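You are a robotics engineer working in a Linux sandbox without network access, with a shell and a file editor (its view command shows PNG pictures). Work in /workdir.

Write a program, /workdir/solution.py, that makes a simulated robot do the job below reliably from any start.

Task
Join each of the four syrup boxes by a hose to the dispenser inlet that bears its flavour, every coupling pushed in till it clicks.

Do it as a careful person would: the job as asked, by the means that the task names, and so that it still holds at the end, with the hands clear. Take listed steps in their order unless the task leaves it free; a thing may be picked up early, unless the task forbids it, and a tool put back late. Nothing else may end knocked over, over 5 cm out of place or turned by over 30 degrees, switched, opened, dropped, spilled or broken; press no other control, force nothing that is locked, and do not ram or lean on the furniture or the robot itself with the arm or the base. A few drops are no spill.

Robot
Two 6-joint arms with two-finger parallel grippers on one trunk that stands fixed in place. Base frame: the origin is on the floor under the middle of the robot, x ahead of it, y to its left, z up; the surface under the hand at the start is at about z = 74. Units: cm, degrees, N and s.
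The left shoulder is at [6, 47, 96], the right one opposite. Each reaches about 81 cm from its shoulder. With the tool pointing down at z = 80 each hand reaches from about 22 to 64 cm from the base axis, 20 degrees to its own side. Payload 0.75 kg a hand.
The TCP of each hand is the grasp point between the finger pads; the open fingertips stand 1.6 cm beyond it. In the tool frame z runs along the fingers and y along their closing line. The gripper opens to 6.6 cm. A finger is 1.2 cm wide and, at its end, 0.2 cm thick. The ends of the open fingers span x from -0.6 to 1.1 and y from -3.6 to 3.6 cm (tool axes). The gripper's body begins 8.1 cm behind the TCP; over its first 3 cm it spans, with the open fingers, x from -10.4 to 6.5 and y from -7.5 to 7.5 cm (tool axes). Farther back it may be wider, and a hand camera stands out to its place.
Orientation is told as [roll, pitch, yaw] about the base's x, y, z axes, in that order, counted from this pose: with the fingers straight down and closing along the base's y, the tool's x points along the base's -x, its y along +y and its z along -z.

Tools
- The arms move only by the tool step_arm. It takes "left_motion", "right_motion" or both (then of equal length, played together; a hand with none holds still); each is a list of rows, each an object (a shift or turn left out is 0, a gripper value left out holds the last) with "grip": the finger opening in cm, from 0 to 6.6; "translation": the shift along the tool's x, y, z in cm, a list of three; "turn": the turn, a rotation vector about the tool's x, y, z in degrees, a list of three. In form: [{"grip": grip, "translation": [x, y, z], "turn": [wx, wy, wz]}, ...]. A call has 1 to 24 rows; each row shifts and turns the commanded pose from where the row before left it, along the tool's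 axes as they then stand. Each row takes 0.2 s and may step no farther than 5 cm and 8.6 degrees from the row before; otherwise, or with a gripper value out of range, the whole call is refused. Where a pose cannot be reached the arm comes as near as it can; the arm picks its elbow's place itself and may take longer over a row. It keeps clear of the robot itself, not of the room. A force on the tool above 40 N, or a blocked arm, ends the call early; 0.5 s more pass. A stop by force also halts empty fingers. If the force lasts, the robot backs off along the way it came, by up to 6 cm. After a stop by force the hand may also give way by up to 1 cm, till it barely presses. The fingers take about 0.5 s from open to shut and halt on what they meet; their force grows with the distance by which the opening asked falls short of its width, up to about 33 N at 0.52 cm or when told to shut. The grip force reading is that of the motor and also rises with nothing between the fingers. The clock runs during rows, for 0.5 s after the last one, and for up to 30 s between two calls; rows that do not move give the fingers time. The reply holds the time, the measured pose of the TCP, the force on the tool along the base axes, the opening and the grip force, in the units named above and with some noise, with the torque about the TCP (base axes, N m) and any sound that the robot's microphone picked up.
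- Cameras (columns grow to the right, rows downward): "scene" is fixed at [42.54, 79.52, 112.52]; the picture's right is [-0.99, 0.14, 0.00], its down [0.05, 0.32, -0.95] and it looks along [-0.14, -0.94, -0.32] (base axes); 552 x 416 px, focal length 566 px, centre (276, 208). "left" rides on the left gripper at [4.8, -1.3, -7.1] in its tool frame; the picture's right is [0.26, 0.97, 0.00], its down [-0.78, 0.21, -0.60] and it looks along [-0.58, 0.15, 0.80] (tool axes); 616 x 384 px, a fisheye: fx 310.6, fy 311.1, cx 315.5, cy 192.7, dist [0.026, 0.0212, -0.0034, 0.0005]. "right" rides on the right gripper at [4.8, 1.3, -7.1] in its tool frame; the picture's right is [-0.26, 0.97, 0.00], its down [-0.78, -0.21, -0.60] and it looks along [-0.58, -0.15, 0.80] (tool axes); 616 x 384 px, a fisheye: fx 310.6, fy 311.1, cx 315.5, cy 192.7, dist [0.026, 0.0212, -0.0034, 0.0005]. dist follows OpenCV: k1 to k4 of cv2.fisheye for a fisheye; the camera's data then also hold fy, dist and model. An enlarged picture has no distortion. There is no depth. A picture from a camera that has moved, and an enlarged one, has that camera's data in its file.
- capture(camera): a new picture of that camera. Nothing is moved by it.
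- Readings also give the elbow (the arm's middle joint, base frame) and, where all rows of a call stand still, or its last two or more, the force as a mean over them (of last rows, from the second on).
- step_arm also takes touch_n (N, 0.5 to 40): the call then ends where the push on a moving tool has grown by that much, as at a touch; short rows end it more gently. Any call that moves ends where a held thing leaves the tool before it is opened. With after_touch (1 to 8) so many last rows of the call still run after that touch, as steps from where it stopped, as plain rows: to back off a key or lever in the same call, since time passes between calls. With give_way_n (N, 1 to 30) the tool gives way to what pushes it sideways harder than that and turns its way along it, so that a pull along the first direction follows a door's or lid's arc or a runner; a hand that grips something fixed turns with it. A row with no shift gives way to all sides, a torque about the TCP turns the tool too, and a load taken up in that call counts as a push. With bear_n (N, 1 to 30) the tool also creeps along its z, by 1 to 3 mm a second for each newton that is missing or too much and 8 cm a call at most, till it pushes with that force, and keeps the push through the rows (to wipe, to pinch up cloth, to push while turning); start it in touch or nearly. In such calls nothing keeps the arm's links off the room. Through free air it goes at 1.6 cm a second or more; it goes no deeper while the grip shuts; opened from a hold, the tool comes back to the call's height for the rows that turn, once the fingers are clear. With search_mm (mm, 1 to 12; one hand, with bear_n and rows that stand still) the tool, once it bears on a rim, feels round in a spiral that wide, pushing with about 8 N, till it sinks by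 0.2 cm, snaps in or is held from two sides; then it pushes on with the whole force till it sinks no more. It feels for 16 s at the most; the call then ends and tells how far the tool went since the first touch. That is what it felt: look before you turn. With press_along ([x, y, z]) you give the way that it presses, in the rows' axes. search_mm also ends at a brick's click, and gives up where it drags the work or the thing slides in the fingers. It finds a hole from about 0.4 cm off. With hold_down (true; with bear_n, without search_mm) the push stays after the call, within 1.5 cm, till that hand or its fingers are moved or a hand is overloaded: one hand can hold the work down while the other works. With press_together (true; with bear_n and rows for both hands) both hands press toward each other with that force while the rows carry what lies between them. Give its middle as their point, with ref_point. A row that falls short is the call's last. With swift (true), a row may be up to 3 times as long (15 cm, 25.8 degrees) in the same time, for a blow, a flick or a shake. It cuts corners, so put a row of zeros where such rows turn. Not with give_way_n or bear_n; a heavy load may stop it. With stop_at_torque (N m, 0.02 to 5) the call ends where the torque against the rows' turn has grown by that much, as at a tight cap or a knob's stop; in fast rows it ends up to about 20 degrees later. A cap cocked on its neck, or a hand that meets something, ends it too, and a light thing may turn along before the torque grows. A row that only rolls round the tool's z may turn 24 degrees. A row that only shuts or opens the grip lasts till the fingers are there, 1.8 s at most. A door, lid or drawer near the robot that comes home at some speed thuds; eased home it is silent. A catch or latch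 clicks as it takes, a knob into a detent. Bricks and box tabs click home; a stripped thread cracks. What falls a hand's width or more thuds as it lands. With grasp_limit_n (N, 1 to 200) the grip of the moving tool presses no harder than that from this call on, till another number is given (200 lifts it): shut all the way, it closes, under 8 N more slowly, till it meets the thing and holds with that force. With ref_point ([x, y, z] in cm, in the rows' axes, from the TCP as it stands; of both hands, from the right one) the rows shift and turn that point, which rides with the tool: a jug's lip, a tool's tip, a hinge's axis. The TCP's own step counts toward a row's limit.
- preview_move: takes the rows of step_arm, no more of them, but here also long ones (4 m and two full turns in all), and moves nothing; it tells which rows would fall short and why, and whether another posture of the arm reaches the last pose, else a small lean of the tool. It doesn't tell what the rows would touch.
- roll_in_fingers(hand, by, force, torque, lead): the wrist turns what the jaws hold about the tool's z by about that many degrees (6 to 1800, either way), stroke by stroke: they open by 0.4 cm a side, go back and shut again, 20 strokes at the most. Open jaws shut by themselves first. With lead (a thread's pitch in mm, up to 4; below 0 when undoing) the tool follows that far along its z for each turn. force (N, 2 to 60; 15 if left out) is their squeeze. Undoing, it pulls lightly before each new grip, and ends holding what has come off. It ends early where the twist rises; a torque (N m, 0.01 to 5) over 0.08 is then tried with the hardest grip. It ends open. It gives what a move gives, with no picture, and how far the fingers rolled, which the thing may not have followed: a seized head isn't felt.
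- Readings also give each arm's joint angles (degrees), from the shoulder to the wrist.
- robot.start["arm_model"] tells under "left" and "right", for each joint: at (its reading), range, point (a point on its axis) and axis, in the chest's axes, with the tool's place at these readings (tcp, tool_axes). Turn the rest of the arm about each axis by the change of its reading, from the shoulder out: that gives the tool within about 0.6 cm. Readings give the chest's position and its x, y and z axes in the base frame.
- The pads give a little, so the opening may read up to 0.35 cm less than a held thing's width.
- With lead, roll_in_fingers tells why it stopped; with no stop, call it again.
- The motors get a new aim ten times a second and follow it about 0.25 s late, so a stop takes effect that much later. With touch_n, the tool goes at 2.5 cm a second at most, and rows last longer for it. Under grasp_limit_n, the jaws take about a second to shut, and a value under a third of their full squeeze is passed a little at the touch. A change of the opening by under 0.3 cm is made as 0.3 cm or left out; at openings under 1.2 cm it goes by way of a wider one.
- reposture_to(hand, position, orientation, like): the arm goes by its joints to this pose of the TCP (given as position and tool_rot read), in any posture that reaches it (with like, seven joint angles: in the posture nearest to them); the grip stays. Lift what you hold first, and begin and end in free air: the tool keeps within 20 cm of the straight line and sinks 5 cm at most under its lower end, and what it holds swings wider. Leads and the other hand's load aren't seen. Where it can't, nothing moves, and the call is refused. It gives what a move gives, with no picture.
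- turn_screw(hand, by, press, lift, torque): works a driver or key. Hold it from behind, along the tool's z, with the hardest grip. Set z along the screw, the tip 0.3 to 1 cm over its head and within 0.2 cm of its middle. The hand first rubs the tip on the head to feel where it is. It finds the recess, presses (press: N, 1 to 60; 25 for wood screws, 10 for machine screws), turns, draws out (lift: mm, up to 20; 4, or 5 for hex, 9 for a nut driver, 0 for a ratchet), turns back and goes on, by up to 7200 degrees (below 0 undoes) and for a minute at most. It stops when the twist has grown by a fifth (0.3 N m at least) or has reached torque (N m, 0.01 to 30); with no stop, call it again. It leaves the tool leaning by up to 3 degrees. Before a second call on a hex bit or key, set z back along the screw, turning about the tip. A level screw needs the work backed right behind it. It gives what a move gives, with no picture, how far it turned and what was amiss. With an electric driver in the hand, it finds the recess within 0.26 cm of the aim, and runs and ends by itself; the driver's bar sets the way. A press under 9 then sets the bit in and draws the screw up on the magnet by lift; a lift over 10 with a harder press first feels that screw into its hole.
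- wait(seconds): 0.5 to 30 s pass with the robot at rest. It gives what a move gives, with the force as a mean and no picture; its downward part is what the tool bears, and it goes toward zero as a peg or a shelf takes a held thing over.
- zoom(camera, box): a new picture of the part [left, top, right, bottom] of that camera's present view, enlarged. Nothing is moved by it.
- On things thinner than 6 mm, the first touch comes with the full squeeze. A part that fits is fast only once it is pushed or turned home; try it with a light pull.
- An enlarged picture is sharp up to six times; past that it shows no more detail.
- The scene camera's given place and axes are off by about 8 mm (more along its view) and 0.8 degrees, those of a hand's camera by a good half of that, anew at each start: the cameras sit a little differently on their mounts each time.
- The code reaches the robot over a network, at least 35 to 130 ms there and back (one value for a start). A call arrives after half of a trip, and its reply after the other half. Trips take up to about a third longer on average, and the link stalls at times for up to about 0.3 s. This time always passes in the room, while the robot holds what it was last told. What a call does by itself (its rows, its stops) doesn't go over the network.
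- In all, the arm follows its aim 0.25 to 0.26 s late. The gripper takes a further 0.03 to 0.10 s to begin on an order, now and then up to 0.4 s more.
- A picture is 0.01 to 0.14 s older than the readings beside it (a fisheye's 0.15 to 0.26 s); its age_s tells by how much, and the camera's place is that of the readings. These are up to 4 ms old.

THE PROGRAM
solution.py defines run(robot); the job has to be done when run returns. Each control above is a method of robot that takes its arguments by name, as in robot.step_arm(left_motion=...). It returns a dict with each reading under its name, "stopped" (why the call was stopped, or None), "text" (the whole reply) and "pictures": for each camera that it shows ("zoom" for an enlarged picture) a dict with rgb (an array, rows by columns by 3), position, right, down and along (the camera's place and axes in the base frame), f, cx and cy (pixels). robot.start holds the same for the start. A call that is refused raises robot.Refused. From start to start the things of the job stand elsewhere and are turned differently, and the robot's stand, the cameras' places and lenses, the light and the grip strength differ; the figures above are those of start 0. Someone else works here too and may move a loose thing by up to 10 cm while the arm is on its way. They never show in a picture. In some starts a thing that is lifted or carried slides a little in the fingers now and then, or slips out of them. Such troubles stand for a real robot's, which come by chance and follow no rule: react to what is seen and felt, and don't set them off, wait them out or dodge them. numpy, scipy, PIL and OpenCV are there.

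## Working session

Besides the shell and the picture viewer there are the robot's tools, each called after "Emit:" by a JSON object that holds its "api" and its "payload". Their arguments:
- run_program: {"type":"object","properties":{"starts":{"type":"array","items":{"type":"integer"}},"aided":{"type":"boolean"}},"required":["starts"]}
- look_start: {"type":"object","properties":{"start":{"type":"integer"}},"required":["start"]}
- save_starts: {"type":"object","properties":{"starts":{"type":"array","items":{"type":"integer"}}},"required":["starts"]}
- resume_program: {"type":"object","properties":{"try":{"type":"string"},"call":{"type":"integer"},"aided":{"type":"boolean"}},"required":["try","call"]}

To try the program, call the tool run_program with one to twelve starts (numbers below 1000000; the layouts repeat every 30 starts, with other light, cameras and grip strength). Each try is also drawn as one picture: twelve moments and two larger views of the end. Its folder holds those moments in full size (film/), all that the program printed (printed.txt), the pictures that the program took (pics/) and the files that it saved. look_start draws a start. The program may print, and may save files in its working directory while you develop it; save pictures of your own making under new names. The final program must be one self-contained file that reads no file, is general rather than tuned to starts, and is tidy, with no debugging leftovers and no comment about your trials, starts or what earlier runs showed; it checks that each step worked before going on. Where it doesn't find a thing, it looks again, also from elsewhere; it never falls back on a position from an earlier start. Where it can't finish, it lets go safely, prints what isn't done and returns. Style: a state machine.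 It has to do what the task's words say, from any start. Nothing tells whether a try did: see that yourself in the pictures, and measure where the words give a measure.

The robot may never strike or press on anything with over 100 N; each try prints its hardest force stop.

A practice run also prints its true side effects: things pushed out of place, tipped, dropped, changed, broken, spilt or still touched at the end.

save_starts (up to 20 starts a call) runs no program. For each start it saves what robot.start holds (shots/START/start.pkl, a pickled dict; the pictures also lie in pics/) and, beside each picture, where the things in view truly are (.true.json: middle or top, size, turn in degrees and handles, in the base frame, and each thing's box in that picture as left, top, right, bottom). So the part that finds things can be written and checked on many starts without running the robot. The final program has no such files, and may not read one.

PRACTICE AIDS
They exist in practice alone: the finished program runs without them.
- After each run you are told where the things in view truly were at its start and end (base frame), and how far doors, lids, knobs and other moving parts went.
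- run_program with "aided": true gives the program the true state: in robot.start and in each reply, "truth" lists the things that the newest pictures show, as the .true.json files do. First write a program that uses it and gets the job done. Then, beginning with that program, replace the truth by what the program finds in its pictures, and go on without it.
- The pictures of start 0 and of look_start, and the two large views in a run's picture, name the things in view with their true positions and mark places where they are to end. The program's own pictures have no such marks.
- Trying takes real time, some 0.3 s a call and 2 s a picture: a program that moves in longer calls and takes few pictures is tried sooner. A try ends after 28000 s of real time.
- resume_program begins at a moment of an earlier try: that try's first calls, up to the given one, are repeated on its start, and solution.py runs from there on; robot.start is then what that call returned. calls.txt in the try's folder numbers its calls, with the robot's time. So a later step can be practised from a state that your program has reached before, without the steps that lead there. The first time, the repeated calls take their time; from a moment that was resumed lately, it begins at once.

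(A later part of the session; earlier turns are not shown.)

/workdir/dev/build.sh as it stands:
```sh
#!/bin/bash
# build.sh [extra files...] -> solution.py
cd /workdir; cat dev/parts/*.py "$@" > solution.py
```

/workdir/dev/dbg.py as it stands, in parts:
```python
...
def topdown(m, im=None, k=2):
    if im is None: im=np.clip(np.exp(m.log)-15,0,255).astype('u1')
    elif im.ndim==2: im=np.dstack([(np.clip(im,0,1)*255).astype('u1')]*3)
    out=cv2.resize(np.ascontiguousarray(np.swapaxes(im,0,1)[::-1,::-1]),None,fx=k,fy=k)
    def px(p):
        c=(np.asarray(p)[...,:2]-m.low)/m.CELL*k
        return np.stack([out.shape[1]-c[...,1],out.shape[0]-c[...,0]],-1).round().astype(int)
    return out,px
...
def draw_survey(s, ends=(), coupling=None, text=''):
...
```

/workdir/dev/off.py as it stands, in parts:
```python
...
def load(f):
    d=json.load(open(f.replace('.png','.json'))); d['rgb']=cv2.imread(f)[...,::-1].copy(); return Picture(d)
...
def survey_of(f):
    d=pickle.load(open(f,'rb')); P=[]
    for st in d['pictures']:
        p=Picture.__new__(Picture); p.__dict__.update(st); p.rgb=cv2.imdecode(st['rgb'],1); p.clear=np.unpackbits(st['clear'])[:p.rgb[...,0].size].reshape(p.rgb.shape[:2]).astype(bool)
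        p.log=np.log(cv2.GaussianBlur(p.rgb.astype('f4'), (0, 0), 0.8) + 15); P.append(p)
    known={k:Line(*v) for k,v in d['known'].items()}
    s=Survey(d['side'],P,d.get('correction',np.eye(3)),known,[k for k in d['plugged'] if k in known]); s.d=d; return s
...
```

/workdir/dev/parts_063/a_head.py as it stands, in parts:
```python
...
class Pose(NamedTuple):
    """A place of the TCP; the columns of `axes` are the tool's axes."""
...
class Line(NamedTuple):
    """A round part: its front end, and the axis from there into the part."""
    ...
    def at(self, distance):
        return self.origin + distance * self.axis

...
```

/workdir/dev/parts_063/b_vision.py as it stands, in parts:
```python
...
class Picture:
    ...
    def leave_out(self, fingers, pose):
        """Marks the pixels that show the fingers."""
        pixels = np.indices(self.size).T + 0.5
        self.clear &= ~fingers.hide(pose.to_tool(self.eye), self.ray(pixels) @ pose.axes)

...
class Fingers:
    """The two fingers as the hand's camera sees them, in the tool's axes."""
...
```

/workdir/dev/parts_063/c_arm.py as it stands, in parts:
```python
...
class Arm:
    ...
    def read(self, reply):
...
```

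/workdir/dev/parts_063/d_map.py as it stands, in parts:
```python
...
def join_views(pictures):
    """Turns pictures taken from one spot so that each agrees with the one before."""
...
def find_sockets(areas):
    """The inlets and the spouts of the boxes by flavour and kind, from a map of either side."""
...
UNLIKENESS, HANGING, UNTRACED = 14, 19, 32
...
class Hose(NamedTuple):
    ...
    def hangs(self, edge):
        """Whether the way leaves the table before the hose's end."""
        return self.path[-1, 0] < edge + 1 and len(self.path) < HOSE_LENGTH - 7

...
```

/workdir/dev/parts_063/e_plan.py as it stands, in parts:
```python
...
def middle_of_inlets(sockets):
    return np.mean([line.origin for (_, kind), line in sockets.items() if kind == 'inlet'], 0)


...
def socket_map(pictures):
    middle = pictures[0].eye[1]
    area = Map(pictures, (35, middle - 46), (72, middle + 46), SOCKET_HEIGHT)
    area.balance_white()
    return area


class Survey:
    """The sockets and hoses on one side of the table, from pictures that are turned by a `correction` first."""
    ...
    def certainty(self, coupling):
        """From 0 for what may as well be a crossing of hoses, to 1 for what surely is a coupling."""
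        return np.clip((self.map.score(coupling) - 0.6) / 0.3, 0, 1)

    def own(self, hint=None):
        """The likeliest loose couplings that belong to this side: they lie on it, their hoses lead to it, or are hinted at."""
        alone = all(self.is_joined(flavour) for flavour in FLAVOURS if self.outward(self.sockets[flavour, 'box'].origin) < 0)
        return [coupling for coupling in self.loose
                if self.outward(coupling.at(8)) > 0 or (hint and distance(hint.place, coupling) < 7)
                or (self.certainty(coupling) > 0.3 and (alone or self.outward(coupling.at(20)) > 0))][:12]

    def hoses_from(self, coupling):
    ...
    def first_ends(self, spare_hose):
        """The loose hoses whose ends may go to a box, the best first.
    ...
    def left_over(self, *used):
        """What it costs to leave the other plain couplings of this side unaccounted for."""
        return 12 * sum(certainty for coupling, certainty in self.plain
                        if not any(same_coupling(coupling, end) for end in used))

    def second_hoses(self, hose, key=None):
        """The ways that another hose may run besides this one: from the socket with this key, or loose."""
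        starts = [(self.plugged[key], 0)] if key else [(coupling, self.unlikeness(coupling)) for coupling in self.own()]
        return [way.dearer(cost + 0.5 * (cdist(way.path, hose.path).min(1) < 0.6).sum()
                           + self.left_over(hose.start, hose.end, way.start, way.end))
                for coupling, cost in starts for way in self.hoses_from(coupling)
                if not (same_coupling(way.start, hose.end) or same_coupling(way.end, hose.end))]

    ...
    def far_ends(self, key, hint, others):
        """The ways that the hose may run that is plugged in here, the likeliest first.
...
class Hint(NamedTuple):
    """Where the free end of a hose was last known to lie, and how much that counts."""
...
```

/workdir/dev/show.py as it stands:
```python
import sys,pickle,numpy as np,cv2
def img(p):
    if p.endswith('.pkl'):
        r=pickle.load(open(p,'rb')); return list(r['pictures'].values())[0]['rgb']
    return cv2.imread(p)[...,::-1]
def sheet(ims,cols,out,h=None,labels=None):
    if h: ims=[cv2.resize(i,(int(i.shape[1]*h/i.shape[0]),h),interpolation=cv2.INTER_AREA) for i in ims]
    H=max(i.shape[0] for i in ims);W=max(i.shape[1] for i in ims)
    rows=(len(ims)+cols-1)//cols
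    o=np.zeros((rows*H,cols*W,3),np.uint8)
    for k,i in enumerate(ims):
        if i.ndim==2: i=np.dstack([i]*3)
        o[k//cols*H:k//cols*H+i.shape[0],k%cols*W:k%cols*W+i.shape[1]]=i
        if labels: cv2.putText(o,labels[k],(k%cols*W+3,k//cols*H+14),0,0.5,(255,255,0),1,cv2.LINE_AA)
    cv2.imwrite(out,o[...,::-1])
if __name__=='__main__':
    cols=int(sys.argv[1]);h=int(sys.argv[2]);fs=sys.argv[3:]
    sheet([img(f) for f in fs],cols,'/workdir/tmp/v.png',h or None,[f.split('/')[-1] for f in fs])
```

```bash
cd /workdir; python3 - <<'E'
import glob,json,os,re
R='runs/064_start124'
fs=sorted(glob.glob(R+'/pics/*.png'),key=lambda f:int(os.path.basename(f).split('_')[0]))
calls={int(l.split()[0]):l.split()[1] for l in open(R+'/calls.txt')}
for f in fs:
    n=int(os.path.basename(f).split('_')[0])
    j=json.load(open(f[:-4]+'.json'))
    p=j.get('position')
    if p and 'zoom' not in f and float(calls.get(n,0))<600: print(os.path.basename(f),calls.get(n),[round(x,1) for x in p],[round(x,2) for x in j['along']])
print(j)
E
```

```text
000_scene.png None [48.3, 7.0, 177.2] [-0.21, 0.02, -0.98]
000_left.png None [38.8, 40.0, 107.1] [0.56, 0.16, -0.81]
000_right.png None [23.9, -0.2, 107.7] [0.57, -0.16, -0.8]
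004_left.png 6.9 [30.9, 19.4, 108.9] [0.11, 0.01, -0.99]
005_left.png 8.3 [30.9, 19.4, 108.9] [0.11, 0.01, -0.99]
007_left.png 9.8 [31.6, 19.1, 108.2] [0.33, 0.01, -0.94]
009_left.png 11.2 [31.8, 19.2, 108.2] [0.55, 0.01, -0.84]
011_left.png 12.9 [31.7, 19.2, 108.3] [0.73, 0.01, -0.68]
014_left.png 19.3 [31.8, 19.0, 108.4] [0.88, 0.01, -0.48]
018_right.png 21.4 [30.8, -19.1, 109.3] [0.1, 0.01, -1.0]
019_right.png 22.9 [30.8, -19.1, 109.3] [0.1, 0.01, -1.0]
021_right.png 24.3 [31.0, -18.9, 109.4] [0.32, 0.0, -0.95]
023_right.png 26.0 [30.8, -19.0, 109.3] [0.54, 0.01, -0.84]
026_right.png 29.5 [30.7, -19.1, 109.2] [0.73, 0.0, -0.68]
028_right.png 31.0 [30.5, -19.1, 109.2] [0.87, 0.0, -0.49]
031_right.png 33.9 [30.4, -10.3, 110.0] [0.1, 0.0, -0.99]
033_right.png 35.8 [31.0, -10.2, 109.2] [0.32, -0.01, -0.95]
035_right.png 45.9 [30.9, -10.3, 109.1] [0.55, -0.0, -0.84]
037_right.png 46.9 [30.6, -10.1, 109.0] [0.73, -0.0, -0.69]
040_right.png 49.9 [30.6, -10.3, 108.8] [0.87, -0.0, -0.49]
044_right.png 52.9 [42.6, -17.0, 97.8] [-0.26, -0.52, -0.81]
046_right.png 55.0 [43.6, -19.7, 88.9] [-0.27, -0.51, -0.81]
048_right.png 57.0 [43.0, -20.2, 85.9] [-0.27, -0.53, -0.8]
083_right.png 102.2 [30.9, -8.9, 109.8] [0.1, 0.0, -1.0]
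086_right.png 106.3 [31.0, -8.8, 109.1] [0.32, -0.01, -0.95]
088_right.png 108.7 [30.9, -8.9, 109.1] [0.54, -0.0, -0.84]
090_right.png 110.7 [30.8, -9.1, 109.0] [0.73, 0.0, -0.68]
092_right.png 112.6 [30.5, -9.0, 108.9] [0.87, 0.0, -0.49]
095_right.png 116.7 [26.4, -6.9, 98.1] [0.24, 0.56, -0.8]
097_right.png 122.1 [24.2, -8.4, 85.6] [0.27, 0.84, -0.48]
101_right.png 126.7 [24.1, -8.3, 82.7] [0.28, 0.84, -0.47]
115_right.png 139.5 [37.2, -3.1, 93.8] [0.85, -0.16, -0.5]
118_right.png 141.7 [37.5, -16.8, 93.3] [0.85, -0.17, -0.5]
123_right.png 145.8 [36.0, -7.4, 83.5] [0.87, -0.15, -0.47]
158_left.png 198.2 [31.2, 29.0, 108.5] [0.1, 0.01, -0.99]
160_left.png 201.3 [31.6, 29.0, 108.4] [0.33, 0.01, -0.94]
162_left.png 203.3 [31.6, 28.9, 108.4] [0.55, 0.01, -0.84]
164_left.png 205.3 [31.6, 28.8, 108.6] [0.74, 0.01, -0.68]
166_left.png 207.2 [31.6, 28.9, 108.7] [0.88, 0.01, -0.48]
170_left.png 211.4 [41.8, 17.7, 97.5] [-0.27, 0.53, -0.8]
172_left.png 213.4 [43.3, 20.9, 88.6] [-0.27, 0.53, -0.81]
174_left.png 215.3 [43.3, 21.5, 85.8] [-0.29, 0.53, -0.8]
211_left.png 271.1 [31.4, 25.9, 108.5] [0.1, 0.01, -0.99]
214_left.png 276.3 [31.9, 25.7, 108.3] [0.33, 0.01, -0.94]
216_left.png 279.3 [31.9, 25.6, 108.3] [0.55, 0.01, -0.84]
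218_left.png 279.4 [31.8, 25.6, 108.5] [0.74, 0.01, -0.68]
220_left.png 282.7 [31.7, 25.6, 108.5] [0.88, 0.01, -0.48]
224_left.png 286.3 [35.9, 38.5, 97.6] [-0.07, -0.59, -0.8]
226_left.png 287.4 [35.8, 43.5, 85.2] [-0.19, -0.85, -0.49]
229_left.png 289.7 [35.9, 43.3, 82.9] [-0.2, -0.86, -0.47]
244_left.png 306.7 [37.8, 22.2, 93.6] [0.84, 0.2, -0.5]
248_left.png 312.4 [33.7, 27.4, 83.8] [0.85, 0.16, -0.5]
283_left.png 360.8 [30.9, 27.9, 108.3] [0.09, 0.01, -1.0]
285_left.png 362.7 [31.5, 28.1, 107.9] [0.31, 0.01, -0.95]
287_left.png 369.0 [31.6, 28.1, 108.0] [0.53, 0.01, -0.85]
289_left.png 370.9 [31.6, 28.1, 108.0] [0.72, 0.01, -0.69]
291_left.png 373.1 [31.6, 28.2, 108.1] [0.87, 0.0, -0.5]
295_right.png 377.0 [30.8, -10.2, 109.0] [0.09, -0.02, -1.0]
297_right.png 379.3 [31.0, -9.9, 108.2] [0.31, -0.03, -0.95]
299_right.png 382.4 [31.0, -10.0, 108.0] [0.53, -0.02, -0.85]
301_right.png 386.3 [30.8, -10.1, 107.9] [0.72, -0.02, -0.69]
303_right.png 387.6 [30.7, -10.1, 108.0] [0.87, -0.01, -0.5]
308_left.png 394.4 [36.1, -3.3, 96.0] [-0.01, 0.61, -0.79]
310_left.png 396.9 [36.8, -2.6, 87.7] [-0.0, 0.61, -0.8]
313_left.png 399.2 [37.8, -2.0, 86.2] [0.0, 0.56, -0.83]
337_left.png 425.7 [38.1, 8.7, 93.4] [0.84, 0.2, -0.49]
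342_left.png 432.4 [35.7, 15.3, 84.0] [0.8, 0.14, -0.58]
370_left.png 470.5 [31.4, 28.9, 108.0] [0.08, 0.01, -1.0]
372_left.png 473.0 [31.7, 29.4, 108.1] [0.31, 0.01, -0.95]
374_left.png 474.3 [31.6, 29.4, 108.1] [0.53, 0.01, -0.84]
376_left.png 475.6 [31.6, 29.3, 108.0] [0.72, 0.01, -0.69]
378_left.png 476.8 [31.5, 29.4, 108.3] [0.87, 0.01, -0.5]
380_left.png 477.9 [39.5, 37.6, 96.7] [0.58, 0.0, -0.81]
383_left.png 480.2 [36.9, 39.6, 85.1] [0.83, -0.22, -0.52]
386_left.png 483.1 [37.5, 40.3, 83.5] [0.85, -0.2, -0.48]
399_left.png 505.2 [39.5, 2.0, 93.4] [0.84, 0.17, -0.51]
403_left.png 508.1 [39.1, 15.6, 93.0] [0.84, 0.17, -0.51]
407_left.png 511.4 [35.0, 6.5, 84.5] [0.84, 0.12, -0.53]
440_right.png 563.6 [30.9, -9.0, 109.0] [0.09, -0.02, -1.0]
442_right.png 565.0 [31.0, -8.7, 108.1] [0.31, -0.03, -0.95]
444_right.png 566.3 [30.8, -8.9, 108.1] [0.53, -0.02, -0.85]
446_right.png 567.4 [30.8, -8.8, 108.0] [0.72, -0.02, -0.69]
448_right.png 568.5 [30.7, -8.8, 107.8] [0.87, -0.01, -0.5]
452_right.png 571.7 [43.4, -27.6, 97.1] [0.29, 0.51, -0.81]
454_right.png 573.7 [40.6, -30.1, 82.6] [0.44, 0.85, -0.3]
457_right.png 577.4 [40.4, -30.4, 81.0] [0.41, 0.86, -0.32]
471_right.png 596.4 [35.6, -16.5, 91.5] [0.9, -0.27, -0.34]
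473_right.png 598.1 [34.0, -29.8, 91.3] [0.9, -0.27, -0.35]
1383_right.png None [53.6, -14.3, 96.4] [-0.59, 0.14, -0.79]
1388_left.png None [27.8, 34.2, 109.4] [0.09, 0.01, -1.0]
1390_left.png None [28.3, 34.3, 109.4] [0.32, -0.0, -0.95]
1393_left.png None [28.4, 34.2, 109.5] [0.54, -0.0, -0.84]
1395_left.png None [28.4, 34.3, 109.7] [0.73, 0.0, -0.68]
1397_left.png None [28.2, 34.2, 109.7] [0.87, 0.0, -0.49]
1400_left.png None [30.6, 29.0, 108.5] [0.09, 0.01, -1.0]
1402_left.png None [31.4, 29.1, 108.2] [0.32, 0.0, -0.95]
1404_left.png None [31.5, 29.1, 108.4] [0.54, 0.01, -0.84]
1406_left.png None [31.4, 29.1, 108.5] [0.72, 0.01, -0.69]
1408_left.png None [31.4, 29.0, 108.4] [0.87, 0.0, -0.49]
1411_left.png None [33.8, 33.6, 107.3] [0.09, 0.01, -1.0]
1413_left.png None [34.3, 34.0, 107.2] [0.32, 0.0, -0.95]
1415_left.png None [34.3, 34.1, 107.2] [0.53, -0.0, -0.85]
1417_left.png None [34.5, 34.1, 107.5] [0.72, -0.0, -0.69]
1419_left.png None [34.5, 33.9, 107.5] [0.87, -0.0, -0.49]
1422_left.png None [28.0, 25.6, 106.5] [0.09, 0.01, -1.0]
1424_left.png None [28.3, 25.3, 106.3] [0.32, 0.0, -0.95]
1426_left.png None [28.4, 25.3, 106.4] [0.54, 0.01, -0.84]
1428_left.png None [28.6, 25.3, 106.3] [0.73, 0.01, -0.69]
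1430_left.png None [28.4, 25.2, 106.6] [0.87, 0.01, -0.49]
1433_left.png None [27.9, 34.0, 109.7] [0.1, 0.01, -0.99]
1435_left.png None [28.4, 34.1, 109.3] [0.32, -0.0, -0.95]
1437_left.png None [28.4, 34.2, 109.6] [0.54, -0.0, -0.84]
1439_left.png None [28.4, 34.0, 109.8] [0.73, 0.0, -0.69]
1441_left.png None [28.3, 34.2, 109.8] [0.87, -0.0, -0.49]
{'position': [28.34, 34.18, 109.81], 'right': [0.0047, 1.0, 0.0045], 'down': [0.4926, -0.0062, 0.8702], 'along': [0.8702, -0.002, -0.4926], 'f': 310.6, 'cx': 315.5, 'cy': 192.7, 'fy': 311.1, 'dist': [0.026, 0.0212, -0.0034, 0.0005], 'model': 'fisheye', 'age_s': 0.175}
```

```bash
cd /workdir; cat > dev/rb.py <<'E'
"""rebuilds surveys from the pictures of a plain run"""
exec(open('/workdir/dev/off.py').read())
note=lambda *a:None
def pictures_of(run,ns,hand):
    P=[]
    for n in ns:
        f=glob.glob(f'/workdir/runs/{run}/pics/{n:03d}_{hand}.png')[0]; p=load(f)
        s=1 if hand=='left' else -1
        cam=np.array([[0.26*s,0.97,0],[-0.78,0.21*s,-0.60],[-0.58,0.15*s,0.80]])
        u,_,v=np.linalg.svd(p.axes.T@cam); axes=u@v
        p.leave_out(Fingers(6.6),Pose(p.eye-axes@np.array([4.8,-1.3*s,-7.1]),axes)); P.append(p)
    join_views(P); return P
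E
cat > tmp/r124.py <<'E'
exec(open('/workdir/dev/rb.py').read())
R='064_start124'
S=find_sockets({1:socket_map(pictures_of(R,[5,7,9,11,14],'left')),-1:socket_map(pictures_of(R,[19,21,23,26,28],'right'))})
ims=[]
for ns,pl in (([158,160,162,164,166],[('mint','box')]),([211,214,216,218,220],[('mint','box')]),([283,285,287,289,291],[('mint','box'),('grape','box')]),([370,372,374,376,378],[('mint','box'),('grape','box'),('mint','inlet')])):
    s=Survey(1,pictures_of(R,ns,'left'),np.eye(3),S,pl)
    ends=s.far_ends(('grape','box'),None,[None]) if len(pl)>1 else s.first_ends(True)
    print(ns[0],'edge',s.edge,[(c.at(2.85).round(1)[:2],round(float(s.certainty(c)),2)) for c in s.own()])
    for h in ends[:5]: print('   ',round(h.cost,1),h.end.at(2.85)[:2],len(h.path),h.hangs(s.edge))
    if len(pl)>1:
        for h in s.hoses_from(s.plugged['grape','box']): print('   own',round(h.cost,1),h.end.at(2.85)[:2],len(h.path),h.hangs(s.edge))
    a=topdown(s.map,k=1.5)[0]; b=draw_survey(s,ends); ims.append(np.vstack([a,b]))
cv2.imwrite('/workdir/tmp/v.png',np.vstack([np.hstack([i[:i.shape[0]//2] for i in ims[:2]]),np.hstack([i[:i.shape[0]//2] for i in ims[2:]]),np.hstack([i[i.shape[0]//2:] for i in ims[2:]])])[...,::-1])
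E
python3 tmp/r124.py
```

```text
158 edge 22.100933853728883 [(array([49.8, 14.8]), 0.98), (array([33. , 18.8]), 0.74), (array([41.9, 12.9]), 0.73), (array([27.2, 21.6]), 0.64), (array([42.6, 39.8]), 0.0), (array([38.7, 34.2]), 0.0), (array([39.2, 32.6]), 0.0), (array([54.9, 16.9]), 0.0)]
    2.7 [49.77 14.76] 54 False
    7.9 [41.93 12.95] 54 False
    8.9 [27.21 21.57] 55 False
    15.1 [33.01 18.77] 53 False
211 edge 22.050933853728885 [(array([46.1, 30.8]), 0.69), (array([32.6, 31.2]), 0.62), (array([30.2, 33. ]), 0.59), (array([37.7, 41.9]), 0.0), (array([36.4, 36.8]), 0.0), (array([43.4, 56.1]), 0.0)]
    13.6 [30.16 33.05] 53 False
    15.7 [32.56 31.25] 52 False
    16.5 [46.05 30.83] 52 False
    34.2 [43.38 56.09] 50 False
283 edge 22.050933853728885 [(array([46.1, 33.6]), 0.84)]
    35.1 [46.09 33.55] 54 False
    42.5 [-11.61  30.22] 27 True
    63.7 [49.3  27.38] 60 False
   own 3.1 [45.77 33.47] 54 False
   own 20.6 [-11.61  30.22] 27 True
   own 30.3 [49.3  27.38] 60 False
370 edge 22.150933853728876 [(array([46.2, 33.7]), 0.86)]
    36.0 [46.19 33.71] 54 False
    43.5 [-11.58  30.32] 27 True
    63.7 [49.4  27.32] 61 False
   own 4.0 [45.75 33.63] 54 False
   own 21.3 [-11.58  30.32] 27 True
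   own 30.0 [49.4  27.32] 61 False
```

View /workdir/tmp/v.png

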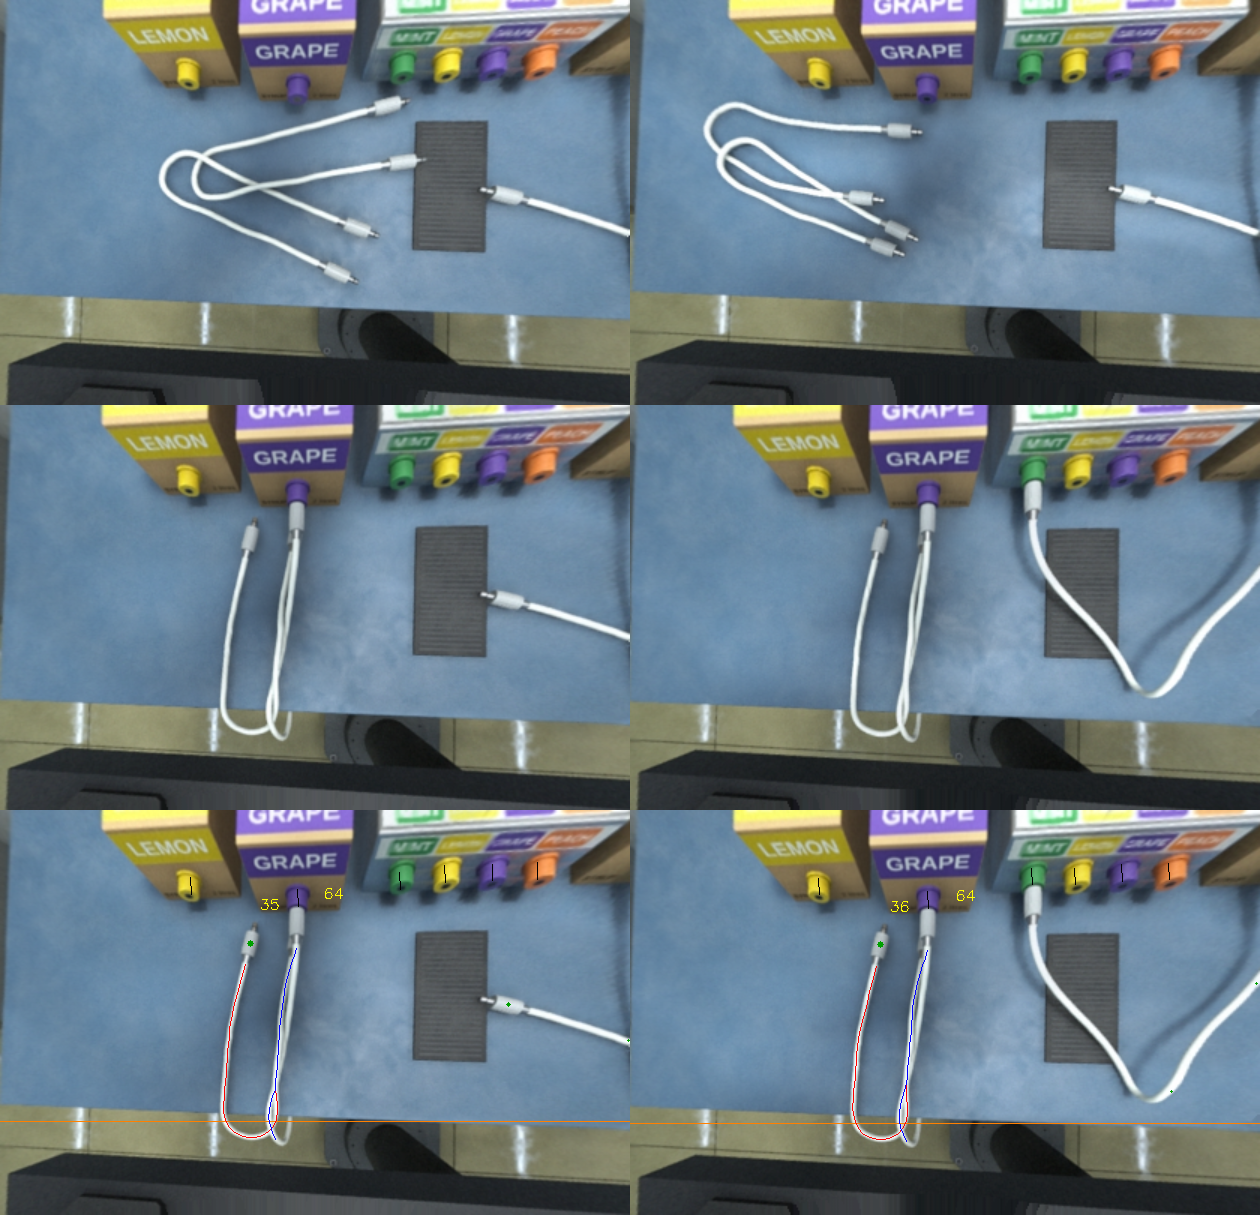

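```bash
cd /workdir; cat dev/tr.py; cat dev/mkres.py; cat dev/res.py; ls runs/*/s*.pkl | wc -l; nproc; sed -n 1305,1500p solution.py
```

```text
"""tr.py NAME [runs]: scores far_ends / pairs on saved surveys against the truth"""
exec(open('/workdir/dev/off.py').read())
from multiprocessing import Pool
note=lambda *a:None
def one(f):
    try:
        d=pickle.load(open(f,'rb')); H=d.get('truth'); t=d.get('target')
        if not H or not t or t in d['plugged']: return None
        s=survey_of(f); side=s.side
        anchor=next((k for k in s.keys if k[0]==t[0]),None)
        mid=s.dispenser[1]; side_of={k[0]:np.sign(l.origin[1]-mid) for k,l in s.sockets.items() if k[1]=='box'}
        if side_of[t[0]]!=side: return None
        begun={k[0] for k in s.keys}|{t[0]}; spare=any(v==side and k not in begun for k,v in side_of.items())
        flat=lambda a,b:np.linalg.norm((a-b)[:2])
        if anchor:
            p=s.plugged[anchor].at(2.85); h=min(H,key=lambda h:min([np.linalg.norm(c-p) for c in h]+[99]))
            if len(h)!=2: return None
            F=max(h,key=lambda c:np.linalg.norm(c-p))
            if F[2]<74: return None
            E=s.far_ends(anchor,None,spare); ok=[flat(e.end.at(2.85),F)<4 for e in E]
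            g=min([e.cost for e,o in zip(E,ok) if o]+[99]); b=min([e.cost for e,o in zip(E,ok) if not o]+[99])
            return f,'far',b-g
        if not spare or not hasattr(s,'loose_pairs'): return None
        L=[h for h in H if len(h)==2 and all(74<c[2]<77.5 for c in h) and side*(np.mean(h,0)[1]-mid)>0]
        if len(L)!=2: return None
        def right(h): return any(max(flat(h.start.at(2.85),a),flat(h.end.at(2.85),b))<3.2 for t in L for a,b in (t,t[::-1]))
        E=s.loose_pairs(); ok=[right(a) and right(b) for _,a,b in E]
        g=min([e[0] for e,o in zip(E,ok) if o]+[99]); b=min([e[0] for e,o in zip(E,ok) if not o]+[99])
        return f,'pair',b-g
    except Exception as e: return f,'err '+repr(e)[:60],0
if __name__=='__main__':
    name=sys.argv[1]
    if len(sys.argv)>2 and sys.argv[2].endswith('.pkl'): fs=[r[0] for r in pickle.load(open('/workdir/tmp/'+sys.argv[2],'rb')) if r[2]<float(sys.argv[3]) and (len(sys.argv)<5 or r[1]==sys.argv[4])]
    else: fs=sorted(f for r in sys.argv[2:] for f in glob.glob(f'/workdir/runs/{r}*/s*.pkl'))
    with Pool(2) as P: R=[r for r in P.map(one,fs,4) if r]
    pickle.dump(R,open(f'/workdir/tmp/{name}.pkl','wb'))
    for kind in sorted({r[1] for r in R}):
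        m=np.array([r[2] for r in R if r[1]==kind]); print(kind,len(m),'wrong',(m<=0).sum(),'<4',(m<4).sum(),'<8',(m<8).sum())
        print('  ',' '.join(f"{r[0].split('/')[-2].replace('_start','s')}:{int(r[0][-7:-4])}({r[2]:.0f})" for r in R if r[1]==kind and r[2]<3))
"""mkres.py ROUNDS 029s1:157 ... : builds a solution that resumes at those surveys; prints the resume arguments"""
import sys,re,glob,os
cases={}
for a in sys.argv[2:]:
    run,n=a.split(':'); run=run.replace('s','_start'); L=open(f'/workdir/runs/{run}/log.txt').read().split('\n')
    i=max(i for i,l in enumerate(L) if l.startswith('  survey s') and int(l.split()[1][1:])<=int(n)); f=L[i].split()[1]
    t=next(float(re.match(r'\[(\d+)\]',l).group(1)) for l in L[i::-1] if re.match(r'\[\d+\] look',l))
    C=[l.split() for l in open(f'/workdir/runs/{run}/calls.txt')]; c=min(C,key=lambda c:abs(float(c[1])-t))
    cases[float(c[1])]=(f'/workdir/runs/{run}/{f}.pkl',int(run.split('start')[1])); print(run,c[0],f)
open('/workdir/tmp/xr.py','w').write(f'''
CASES={cases!r}
Job.MOST_ROUNDS={sys.argv[1]}
def run(robot):
    now=robot.start; f,st=CASES[min(CASES,key=lambda t:abs(t-now['time']))]; d=pickle.load(open(f,'rb'))
    robot.start=pickle.load(open(f'/workdir/shots/{{st%30}}/start.pkl','rb'))
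    j=Job(robot)
    for a in j.arms.values(): a.read(now); a.aim=a.pose; a.renew_aim()
    j.sockets={{k:Line(*v) for k,v in d['known'].items()}}; j.plugged=set(d['plugged']); j.corrections[d['side']]=d['correction']
    j.hint=d['hint'] and Hint(Line(*d['hint'][0]),d['hint'][1])
    j.find_the_sockets=j.settle_the_order
    j.run()
''')
os.system('/workdir/dev/build.sh dev/dbg.py tmp/xr.py')
def resumed(robot, name, shot):
    now = robot.start
    robot.start = pickle.load(open(f'/workdir/shots/{shot}/start.pkl', 'rb'))
    arm = Arm(robot, name); arm.read(now); arm.aim = arm.pose
    return arm
def heard(arm):
    return (arm.reply['stopped'] or '')[:62], [l for l in arm.reply['text'].split('\n') if l.startswith('heard')]
def torques(arm):
    J = arm.forward(arm.angles)[1]
    return J.T @ np.r_[arm.reply[arm.name + '_force'], 100 * np.array(arm.reply[arm.name + '_torque'])] / 100
2674
2
            options += [(cost, roll)] * int(clearance > 0.3 * spare - 0.3)
    return min(options, default=None)


def nominal_hold(tilt):
    coupling = Line(np.zeros(3), -X)
    return coupling.to_tool(Grasp(tilt=tilt).pose(coupling))


def is_ready(taker, place):
    """Whether a hand can take a coupling that lies here in the way that plugging calls for."""
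    return any(taker.reaches(pose, spare=1.5) and taker.reaches(backed_off(pose, 5).raised_to(CARRY_HEIGHT), spare=1.5)
               for pose in (Grasp(roll=roll).pose(place) for roll in ROLLS[:3]))


def resting_places(survey, taker, spare, before, anchor):
    """Where a coupling may be laid down, the best first and with the cost of each: in the open, away from where it
    lay `before`, and where `taker` reaches it with some to `spare`.

    A hose that is let go takes the shape of a V. Its ends point away from the V's bend, which should stay on the table.
    `anchor` is the coupling at the far end of the hose, if that is plugged in.
    """
    leg = 0.48 * HOSE_LENGTH
    rears = grid(np.arange(survey.edge + 5, survey.dispenser[0] - 10, 1.2),
                 survey.dispenser[1] + survey.side * np.arange(-18, 50, 1.2), [TABLE + 0.9])
    start = (before if anchor is None else anchor).at(COUPLING_LENGTH) * LEVEL + (TABLE + 0.9) * UP
    bends = start + leg * unit((before if anchor is None else anchor).axis * LEVEL)
    for _ in range(30):
        bends = bends if anchor is None else start + leg * unit(bends - start)
        bends = rears + leg * unit(bends - rears)
    # A loop in the bend turns the free end farther from the plugged one.
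    loop = 0 if anchor is None else 0.25 * np.clip((rears - start)[:, 1:2] / 10, -1, 1)
    axes = unit(bends - rears + loop * np.cross(UP, bends - rears))
    middles = rears - (COUPLING_LENGTH - COUPLING.middle) * axes
    costs = 1.2 * survey.map.crowding(middles, axes) + 0.3 * np.maximum(0, survey.edge - bends[:, 0]) ** 2
    costs += 0.05 * np.abs(np.linalg.norm((middles - before.at(COUPLING.middle)) * LEVEL, axis=1) - 8)
    costs += 2 * survey.exposure(middles - X) + 0.15 * survey.exposure(middles - 8 * X)
    if anchor is not None:
        costs += np.maximum(0, np.linalg.norm(rears - start, axis=1) - 1.6 * leg) ** 2
    # A coupling that is let go swings a little; the hand may lean toward its shoulder.
    swings = [axes @ turn(swing * UP) for swing in np.radians([-14, 14])]
    leans = [Grasp(roll=roll).pose(lying(0 * X, X)).to_base(taker.wrist) - TABLE * UP for roll in (15, -15)]
    wrists = [[middles + along * swung + aside * np.cross(UP, swung) + above * UP for along, aside, above in leans]
              for swung in swings]
    stretches = np.linalg.norm(wrists - taker.shoulder, axis=3).min(1).max(0)
    costs += 0.3 * np.maximum(0, stretches + spare - taker.REACH) ** 2 + 3
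    for i in np.argsort(costs)[:250]:
        costs[i] -= 1.5 * sum(is_ready(taker, lying(middles[i] + axes[i], swung[i])) for swung in swings)
    return [(costs[i], lying(middles[i], axes[i])) for i in np.argsort(costs)]


def can_lay(arm, survey, pose):
    return (arm.stretch(pose) < arm.REACH
            and all(arm.reaches(each, spare=1) for each in (pose, pose.raised_to(CARRY_HEIGHT + 2)))
            and survey.obstacles.hand_clearance(pose, 3.4) > 2.5)


def can_take_again(survey, place):
    return survey.obstacles.hand_clearance(Grasp().pose(place), 3.4) > 2.5


def best_laying(arm, survey, grasp, places):
    """The best of these places where the arm can lay down a coupling that it holds so, and the hand's pose there."""
    for _, place in places:
        for roll in ROLLS if can_take_again(survey, place) else ():
            pose = grasp._replace(roll=roll, opening=2.7).pose(place)
            if can_lay(arm, survey, pose):
                return place, pose
    raise Setback('there is no place to lay the coupling down')


class Tug(NamedTuple):
    """A pull on a stretch of hose, which is `tethered` if it is plugged in, along a `way` of poses.

    The `hint` tells where that should bring a coupling that is sought.
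    """
    cost: float
    arm: Arm
    stretch: Line
    grasp: Grasp
    way: list
    tethered: bool = False
    hint: Hint = None


def holds_on(path, indices, arm, survey, failures):
    """Yields where along a path, on which stretch, with which grasp and at what cost the arm can take hold of a hose."""
    for i, backward in itertools.product(indices, (False, True)):
        stretch, area = lying(path[i], unit(path[i - 2] - path[i + 2])), survey.map
        if path[i, 0] > survey.edge and area.share(area.white, stretch) > 0.5 and area.share(area.taken, stretch) < 0.2:
            grasps = [grasp for grasp in TUGGING_GRASPS if grasp.backward == backward]
            found = best_grasp(arm, survey, stretch, grasps, failures)
            if found is not None:
                yield i, stretch, found[1], found[0] + 2 * max(0, survey.edge + 2 - path[i, 0])


def is_passable(arm, survey, poses):
    """Whether the hand can go from pose to pose without touching anything or spinning round."""
    return (all(arm.reaches(pose, spare=1) for pose in poses[1:])
            and np.abs(np.diff([arm.solve(pose) for pose in poses], axis=0)).max() < 2.4
            and min(survey.obstacles.hand_clearance(pose, 1)
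                    for pair in zip(poses, poses[1:]) for pose in arm.route(*pair)) > 0.4)


def fetches(hose, arm, survey, places, anchor, failures):
    """Yields ways to take a hose near its end, draw that out from under whatever hinders, and lay it at one of the places."""
    path = hose.path
    apart = [i for i in range(len(path) - 3, 20, -2) if anchor is None or cdist(path[[i]], path[:17]).min() > 1.6]
    # On the other side, a way without a visible end may have strayed onto a joined hose.
    trusted = [i for i in apart if survey.certainty(hose.end) > 0 or survey.outward(path[i]) > -3]
    for i, stretch, grasp, cost in holds_on(path, trusted, arm, survey, failures):
        start, free = grasp.pose(stretch), len(path) - i
        behind, height = COUPLING_LENGTH - COUPLING.middle + min(free, 14), min(4 + 0.7 * free, 20)
        drawn_back = [start.shifted(back * stretch.axis + 4 * UP) for back in (6, 2)]
        drawn_back = [pose for pose in drawn_back if arm.reaches(pose, spare=1)]
        slack = [(place_cost, place) for place_cost, place in places[::2] if anchor is None or 0.88 * i > np.linalg.norm(
            place.at(COUPLING.middle + behind) + height * UP - anchor.at(COUPLING_LENGTH))]
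        for place_cost, place in slack[:100]:
            end = grasp._replace(roll=0).pose(place.shifted(behind * place.axis))
            way = drawn_back[:1] + [end.shifted(height * UP - 0.3 * behind * place.axis), end.shifted(0.5 * UP)]
            if can_lay(arm, survey, end) and can_take_again(survey, place) and is_passable(arm, survey, [start] + way):
                yield Tug(hose.cost + cost + place_cost + 0.4 * free, arm, stretch, grasp, way,
                          anchor is not None, Hint(place, 3))
                break


# Back from the plug, outward and up, as shares of the hose's length to the hand; and the hand's swing outward in degrees.
HAUL = [(0.7, 0.05, 0.4, 15), (0.25, 0.12, 0.72, 55), (-0.2, 0.15, 0.68, 90), (0, 0.55, 0.5, 90), (0.3, 0.75, 0, 70)]


def hauls(hose, arm, survey, anchor, failures):
    """Yields ways to bring up the end of a plugged hose that hangs over the edge.

    The hand takes the hose at the edge, raises it over the plug, which drags the end onto the table, and lays it down outward.
    """
    rear, outward = anchor.at(COUPLING_LENGTH), survey.side * np.cross(anchor.axis, UP)
    for i, stretch, grasp, cost in holds_on(hose.path, range(len(hose.path) - 3, 15, -1), arm, survey, failures):
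        start, way = grasp.pose(stretch), []
        for back, aside, up, swing in HAUL:
            direction = anchor.axis * np.cos(np.radians(swing)) + outward * np.sin(np.radians(swing))
            axes = hand_axes(-direction if grasp.backward else direction, grasp.tilt * (1 - swing / 90))
            way.append(Pose(rear + (i + 1) * (back * anchor.axis + aside * outward + up * UP), axes))
        if is_passable(arm, survey, [start] + way):
            yield Tug(hose.cost + cost + 2 * (len(hose.path) - i), arm, stretch, grasp, way, tethered=True)


def parking_holds(hose, other, lever, arm, survey, failures):
    """Yields the cost, the stretch and the grasp of holds on a loose hose, best so far from its bend.

    They keep away from the `other` hose, most of all from where that lies on this one and would ride along.
    """
    path, crossings = hose.path, survey.map.crossings(hose.path, other.path) if other else []
    indices = range(7, len(path) - 7, 2) if len(path) > 0.7 * HOSE_LENGTH else []
    for i, stretch, grasp, cost in holds_on(path, indices, arm, survey, failures):
        cost += 0.4 * abs(abs(i - hose.apex) - lever) + (2 * max(0, 4 - cdist(other.path, path[[i]]).min()) if other else 0)
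        for at, j, lower in crossings:
            cost += lower * (1 - abs(j - HOSE_LENGTH / 2) / 35) * (2 + 8 * np.exp(-((i - at) / 12) ** 2))
        yield cost, stretch, grasp


def parking_ways(start, hose, lifted, survey):
    """Yields the ways on which the hand may take a loose hose from this pose into its bed, the best first.

    A `lifted` hose is swung aside as it comes down, so that each of its ends lands on its own side.
    """
    bed, apex = survey.bed(hose), hose.path[hose.apex] * LEVEL
    bend, left = bed.at(0.49 * HOSE_LENGTH), axes_along(bed.axis)[1]
    laid = start.turned(turn_between(unit(apex - hose.path.mean(0) * LEVEL), bed.axis), apex).shifted(bend - apex)
    across = left * np.sign(left @ (bend - laid.position))
    for ahead, height in [(0, 34), (0, 29), (2, 32), (-2, 32), (0, 24), (4, 27), (-4, 27)]:
        way = [start.shifted(2.5 * UP)] + [start.shifted((survey.edge + 14 - start.position[0]) * X + height * UP)] * lifted
        landing = [(22, 8, height), (17, 8, height - 8), (7, -2, 14)] if lifted else [(8, 0, 5)]
        yield way + [laid.shifted(ahead * X - back * bed.axis + aside * across + up * UP)
                     for back, aside, up in landing + [(-2, 0, 4.5), (0, 0, 0.5)]]


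def best_parking(hose, other, lifted, arm, survey, failures):
    """The best tug that brings a loose hose into its bed, past an `other` one; or None."""
    # The fingers take a leg, since they would flatten the bend.
    # They take it nearer to its end if the hose is to go broadside, or the end would swing back.
    lever = 6 if lifted else 8 + 8 * unit(survey.bed(hose).at(HOSE_LENGTH / 4) - hose.path.mean(0) * LEVEL)[0] ** 2
    best = None
    for cost, stretch, grasp in sorted(parking_holds(hose, other, lever, arm, survey, failures), key=lambda hold: hold[0]):
        start = grasp.pose(stretch)
        for rank, way in enumerate(parking_ways(start, hose, lifted, survey)):
            if best and best.cost <= cost + 0.5 * rank:
                break
            if (min(pose.position[0] for pose in way[1:]) > survey.edge + 2 and can_lay(arm, survey, way[-1])
                    and is_passable(arm, survey, [start] + way)):
                best = Tug(cost + 0.5 * rank, arm, stretch, grasp, way, tethered=False)
    return best


def cheapest(plans):
    return min(plans, key=lambda plan: plan.cost, default=None)
```

```bash
cd /workdir; cat > dev/ua.py <<'E'
"""on saved surveys with a plugged end and a loose second hose: is the best reading right, and does it explain the second hose?"""
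exec(open('/workdir/dev/off.py').read())
from multiprocessing import Pool
note=lambda *a:None
def one(f):
    try:
        d=pickle.load(open(f,'rb')); H=d.get('truth'); t=d.get('target')
        if not H or not t or t in d['plugged'] or t[1]!='inlet': return None
        K={k:Line(*v) for k,v in d['known'].items()}; mid=middle_of_inlets(K)[1]; side=d['side']
        side_of={k[0]:np.sign(l.origin[1]-mid) for k,l in K.items() if k[1]=='box'}
        anchor=(t[0],'box'); begun={k[0] for k in d['plugged']}
        if anchor not in d['plugged'] or side_of[t[0]]!=side or not any(v==side and k not in begun for k,v in side_of.items()): return None
        s=survey_of(f); flat=lambda a,b:np.linalg.norm((a-b)[:2])
        p=s.plugged[anchor].at(2.85); h=min(H,key=lambda h:min([np.linalg.norm(c-p) for c in h]+[99]))
        F=max(h,key=lambda c:np.linalg.norm(c-p)) if len(h)==2 else None
        hint=d['hint'] and Hint(Line(*d['hint'][0]),d['hint'][1])
        out=[]
        for e in s.far_ends(anchor,hint,[None])[:5]:
            acc=min([w.cost for w in s.second_hoses(e)]+[99]); un=UNTRACED+s.left_over(e.end)
            out.append(dict(cost=e.cost,acc=acc,un=un,hangs=bool(e.hangs(s.edge)),cert=float(s.certainty(e.end)),end=e.end.at(2.85),
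                            ok=bool(e.hangs(s.edge) if F is None or F[2]<74 else flat(e.end.at(2.85),F)<4)))
        return f,F,hint and hint.weight,out
    except Exception as e: return None
if __name__=='__main__':
    fs=sorted(glob.glob('/workdir/runs/*/s*.pkl'))[::-1]
    with Pool(2) as P: R=[r for r in P.map(one,fs,4) if r]
    pickle.dump(R,open('/workdir/tmp/ua.pkl','wb')); print(len(R))
E
export OMP_NUM_THREADS=1 OPENBLAS_NUM_THREADS=1; time python3 dev/ua.py
```

```text
Still running in the background as job /tmp/bash_jobs.1000/14c65a5b6646 (pid 16856).
```

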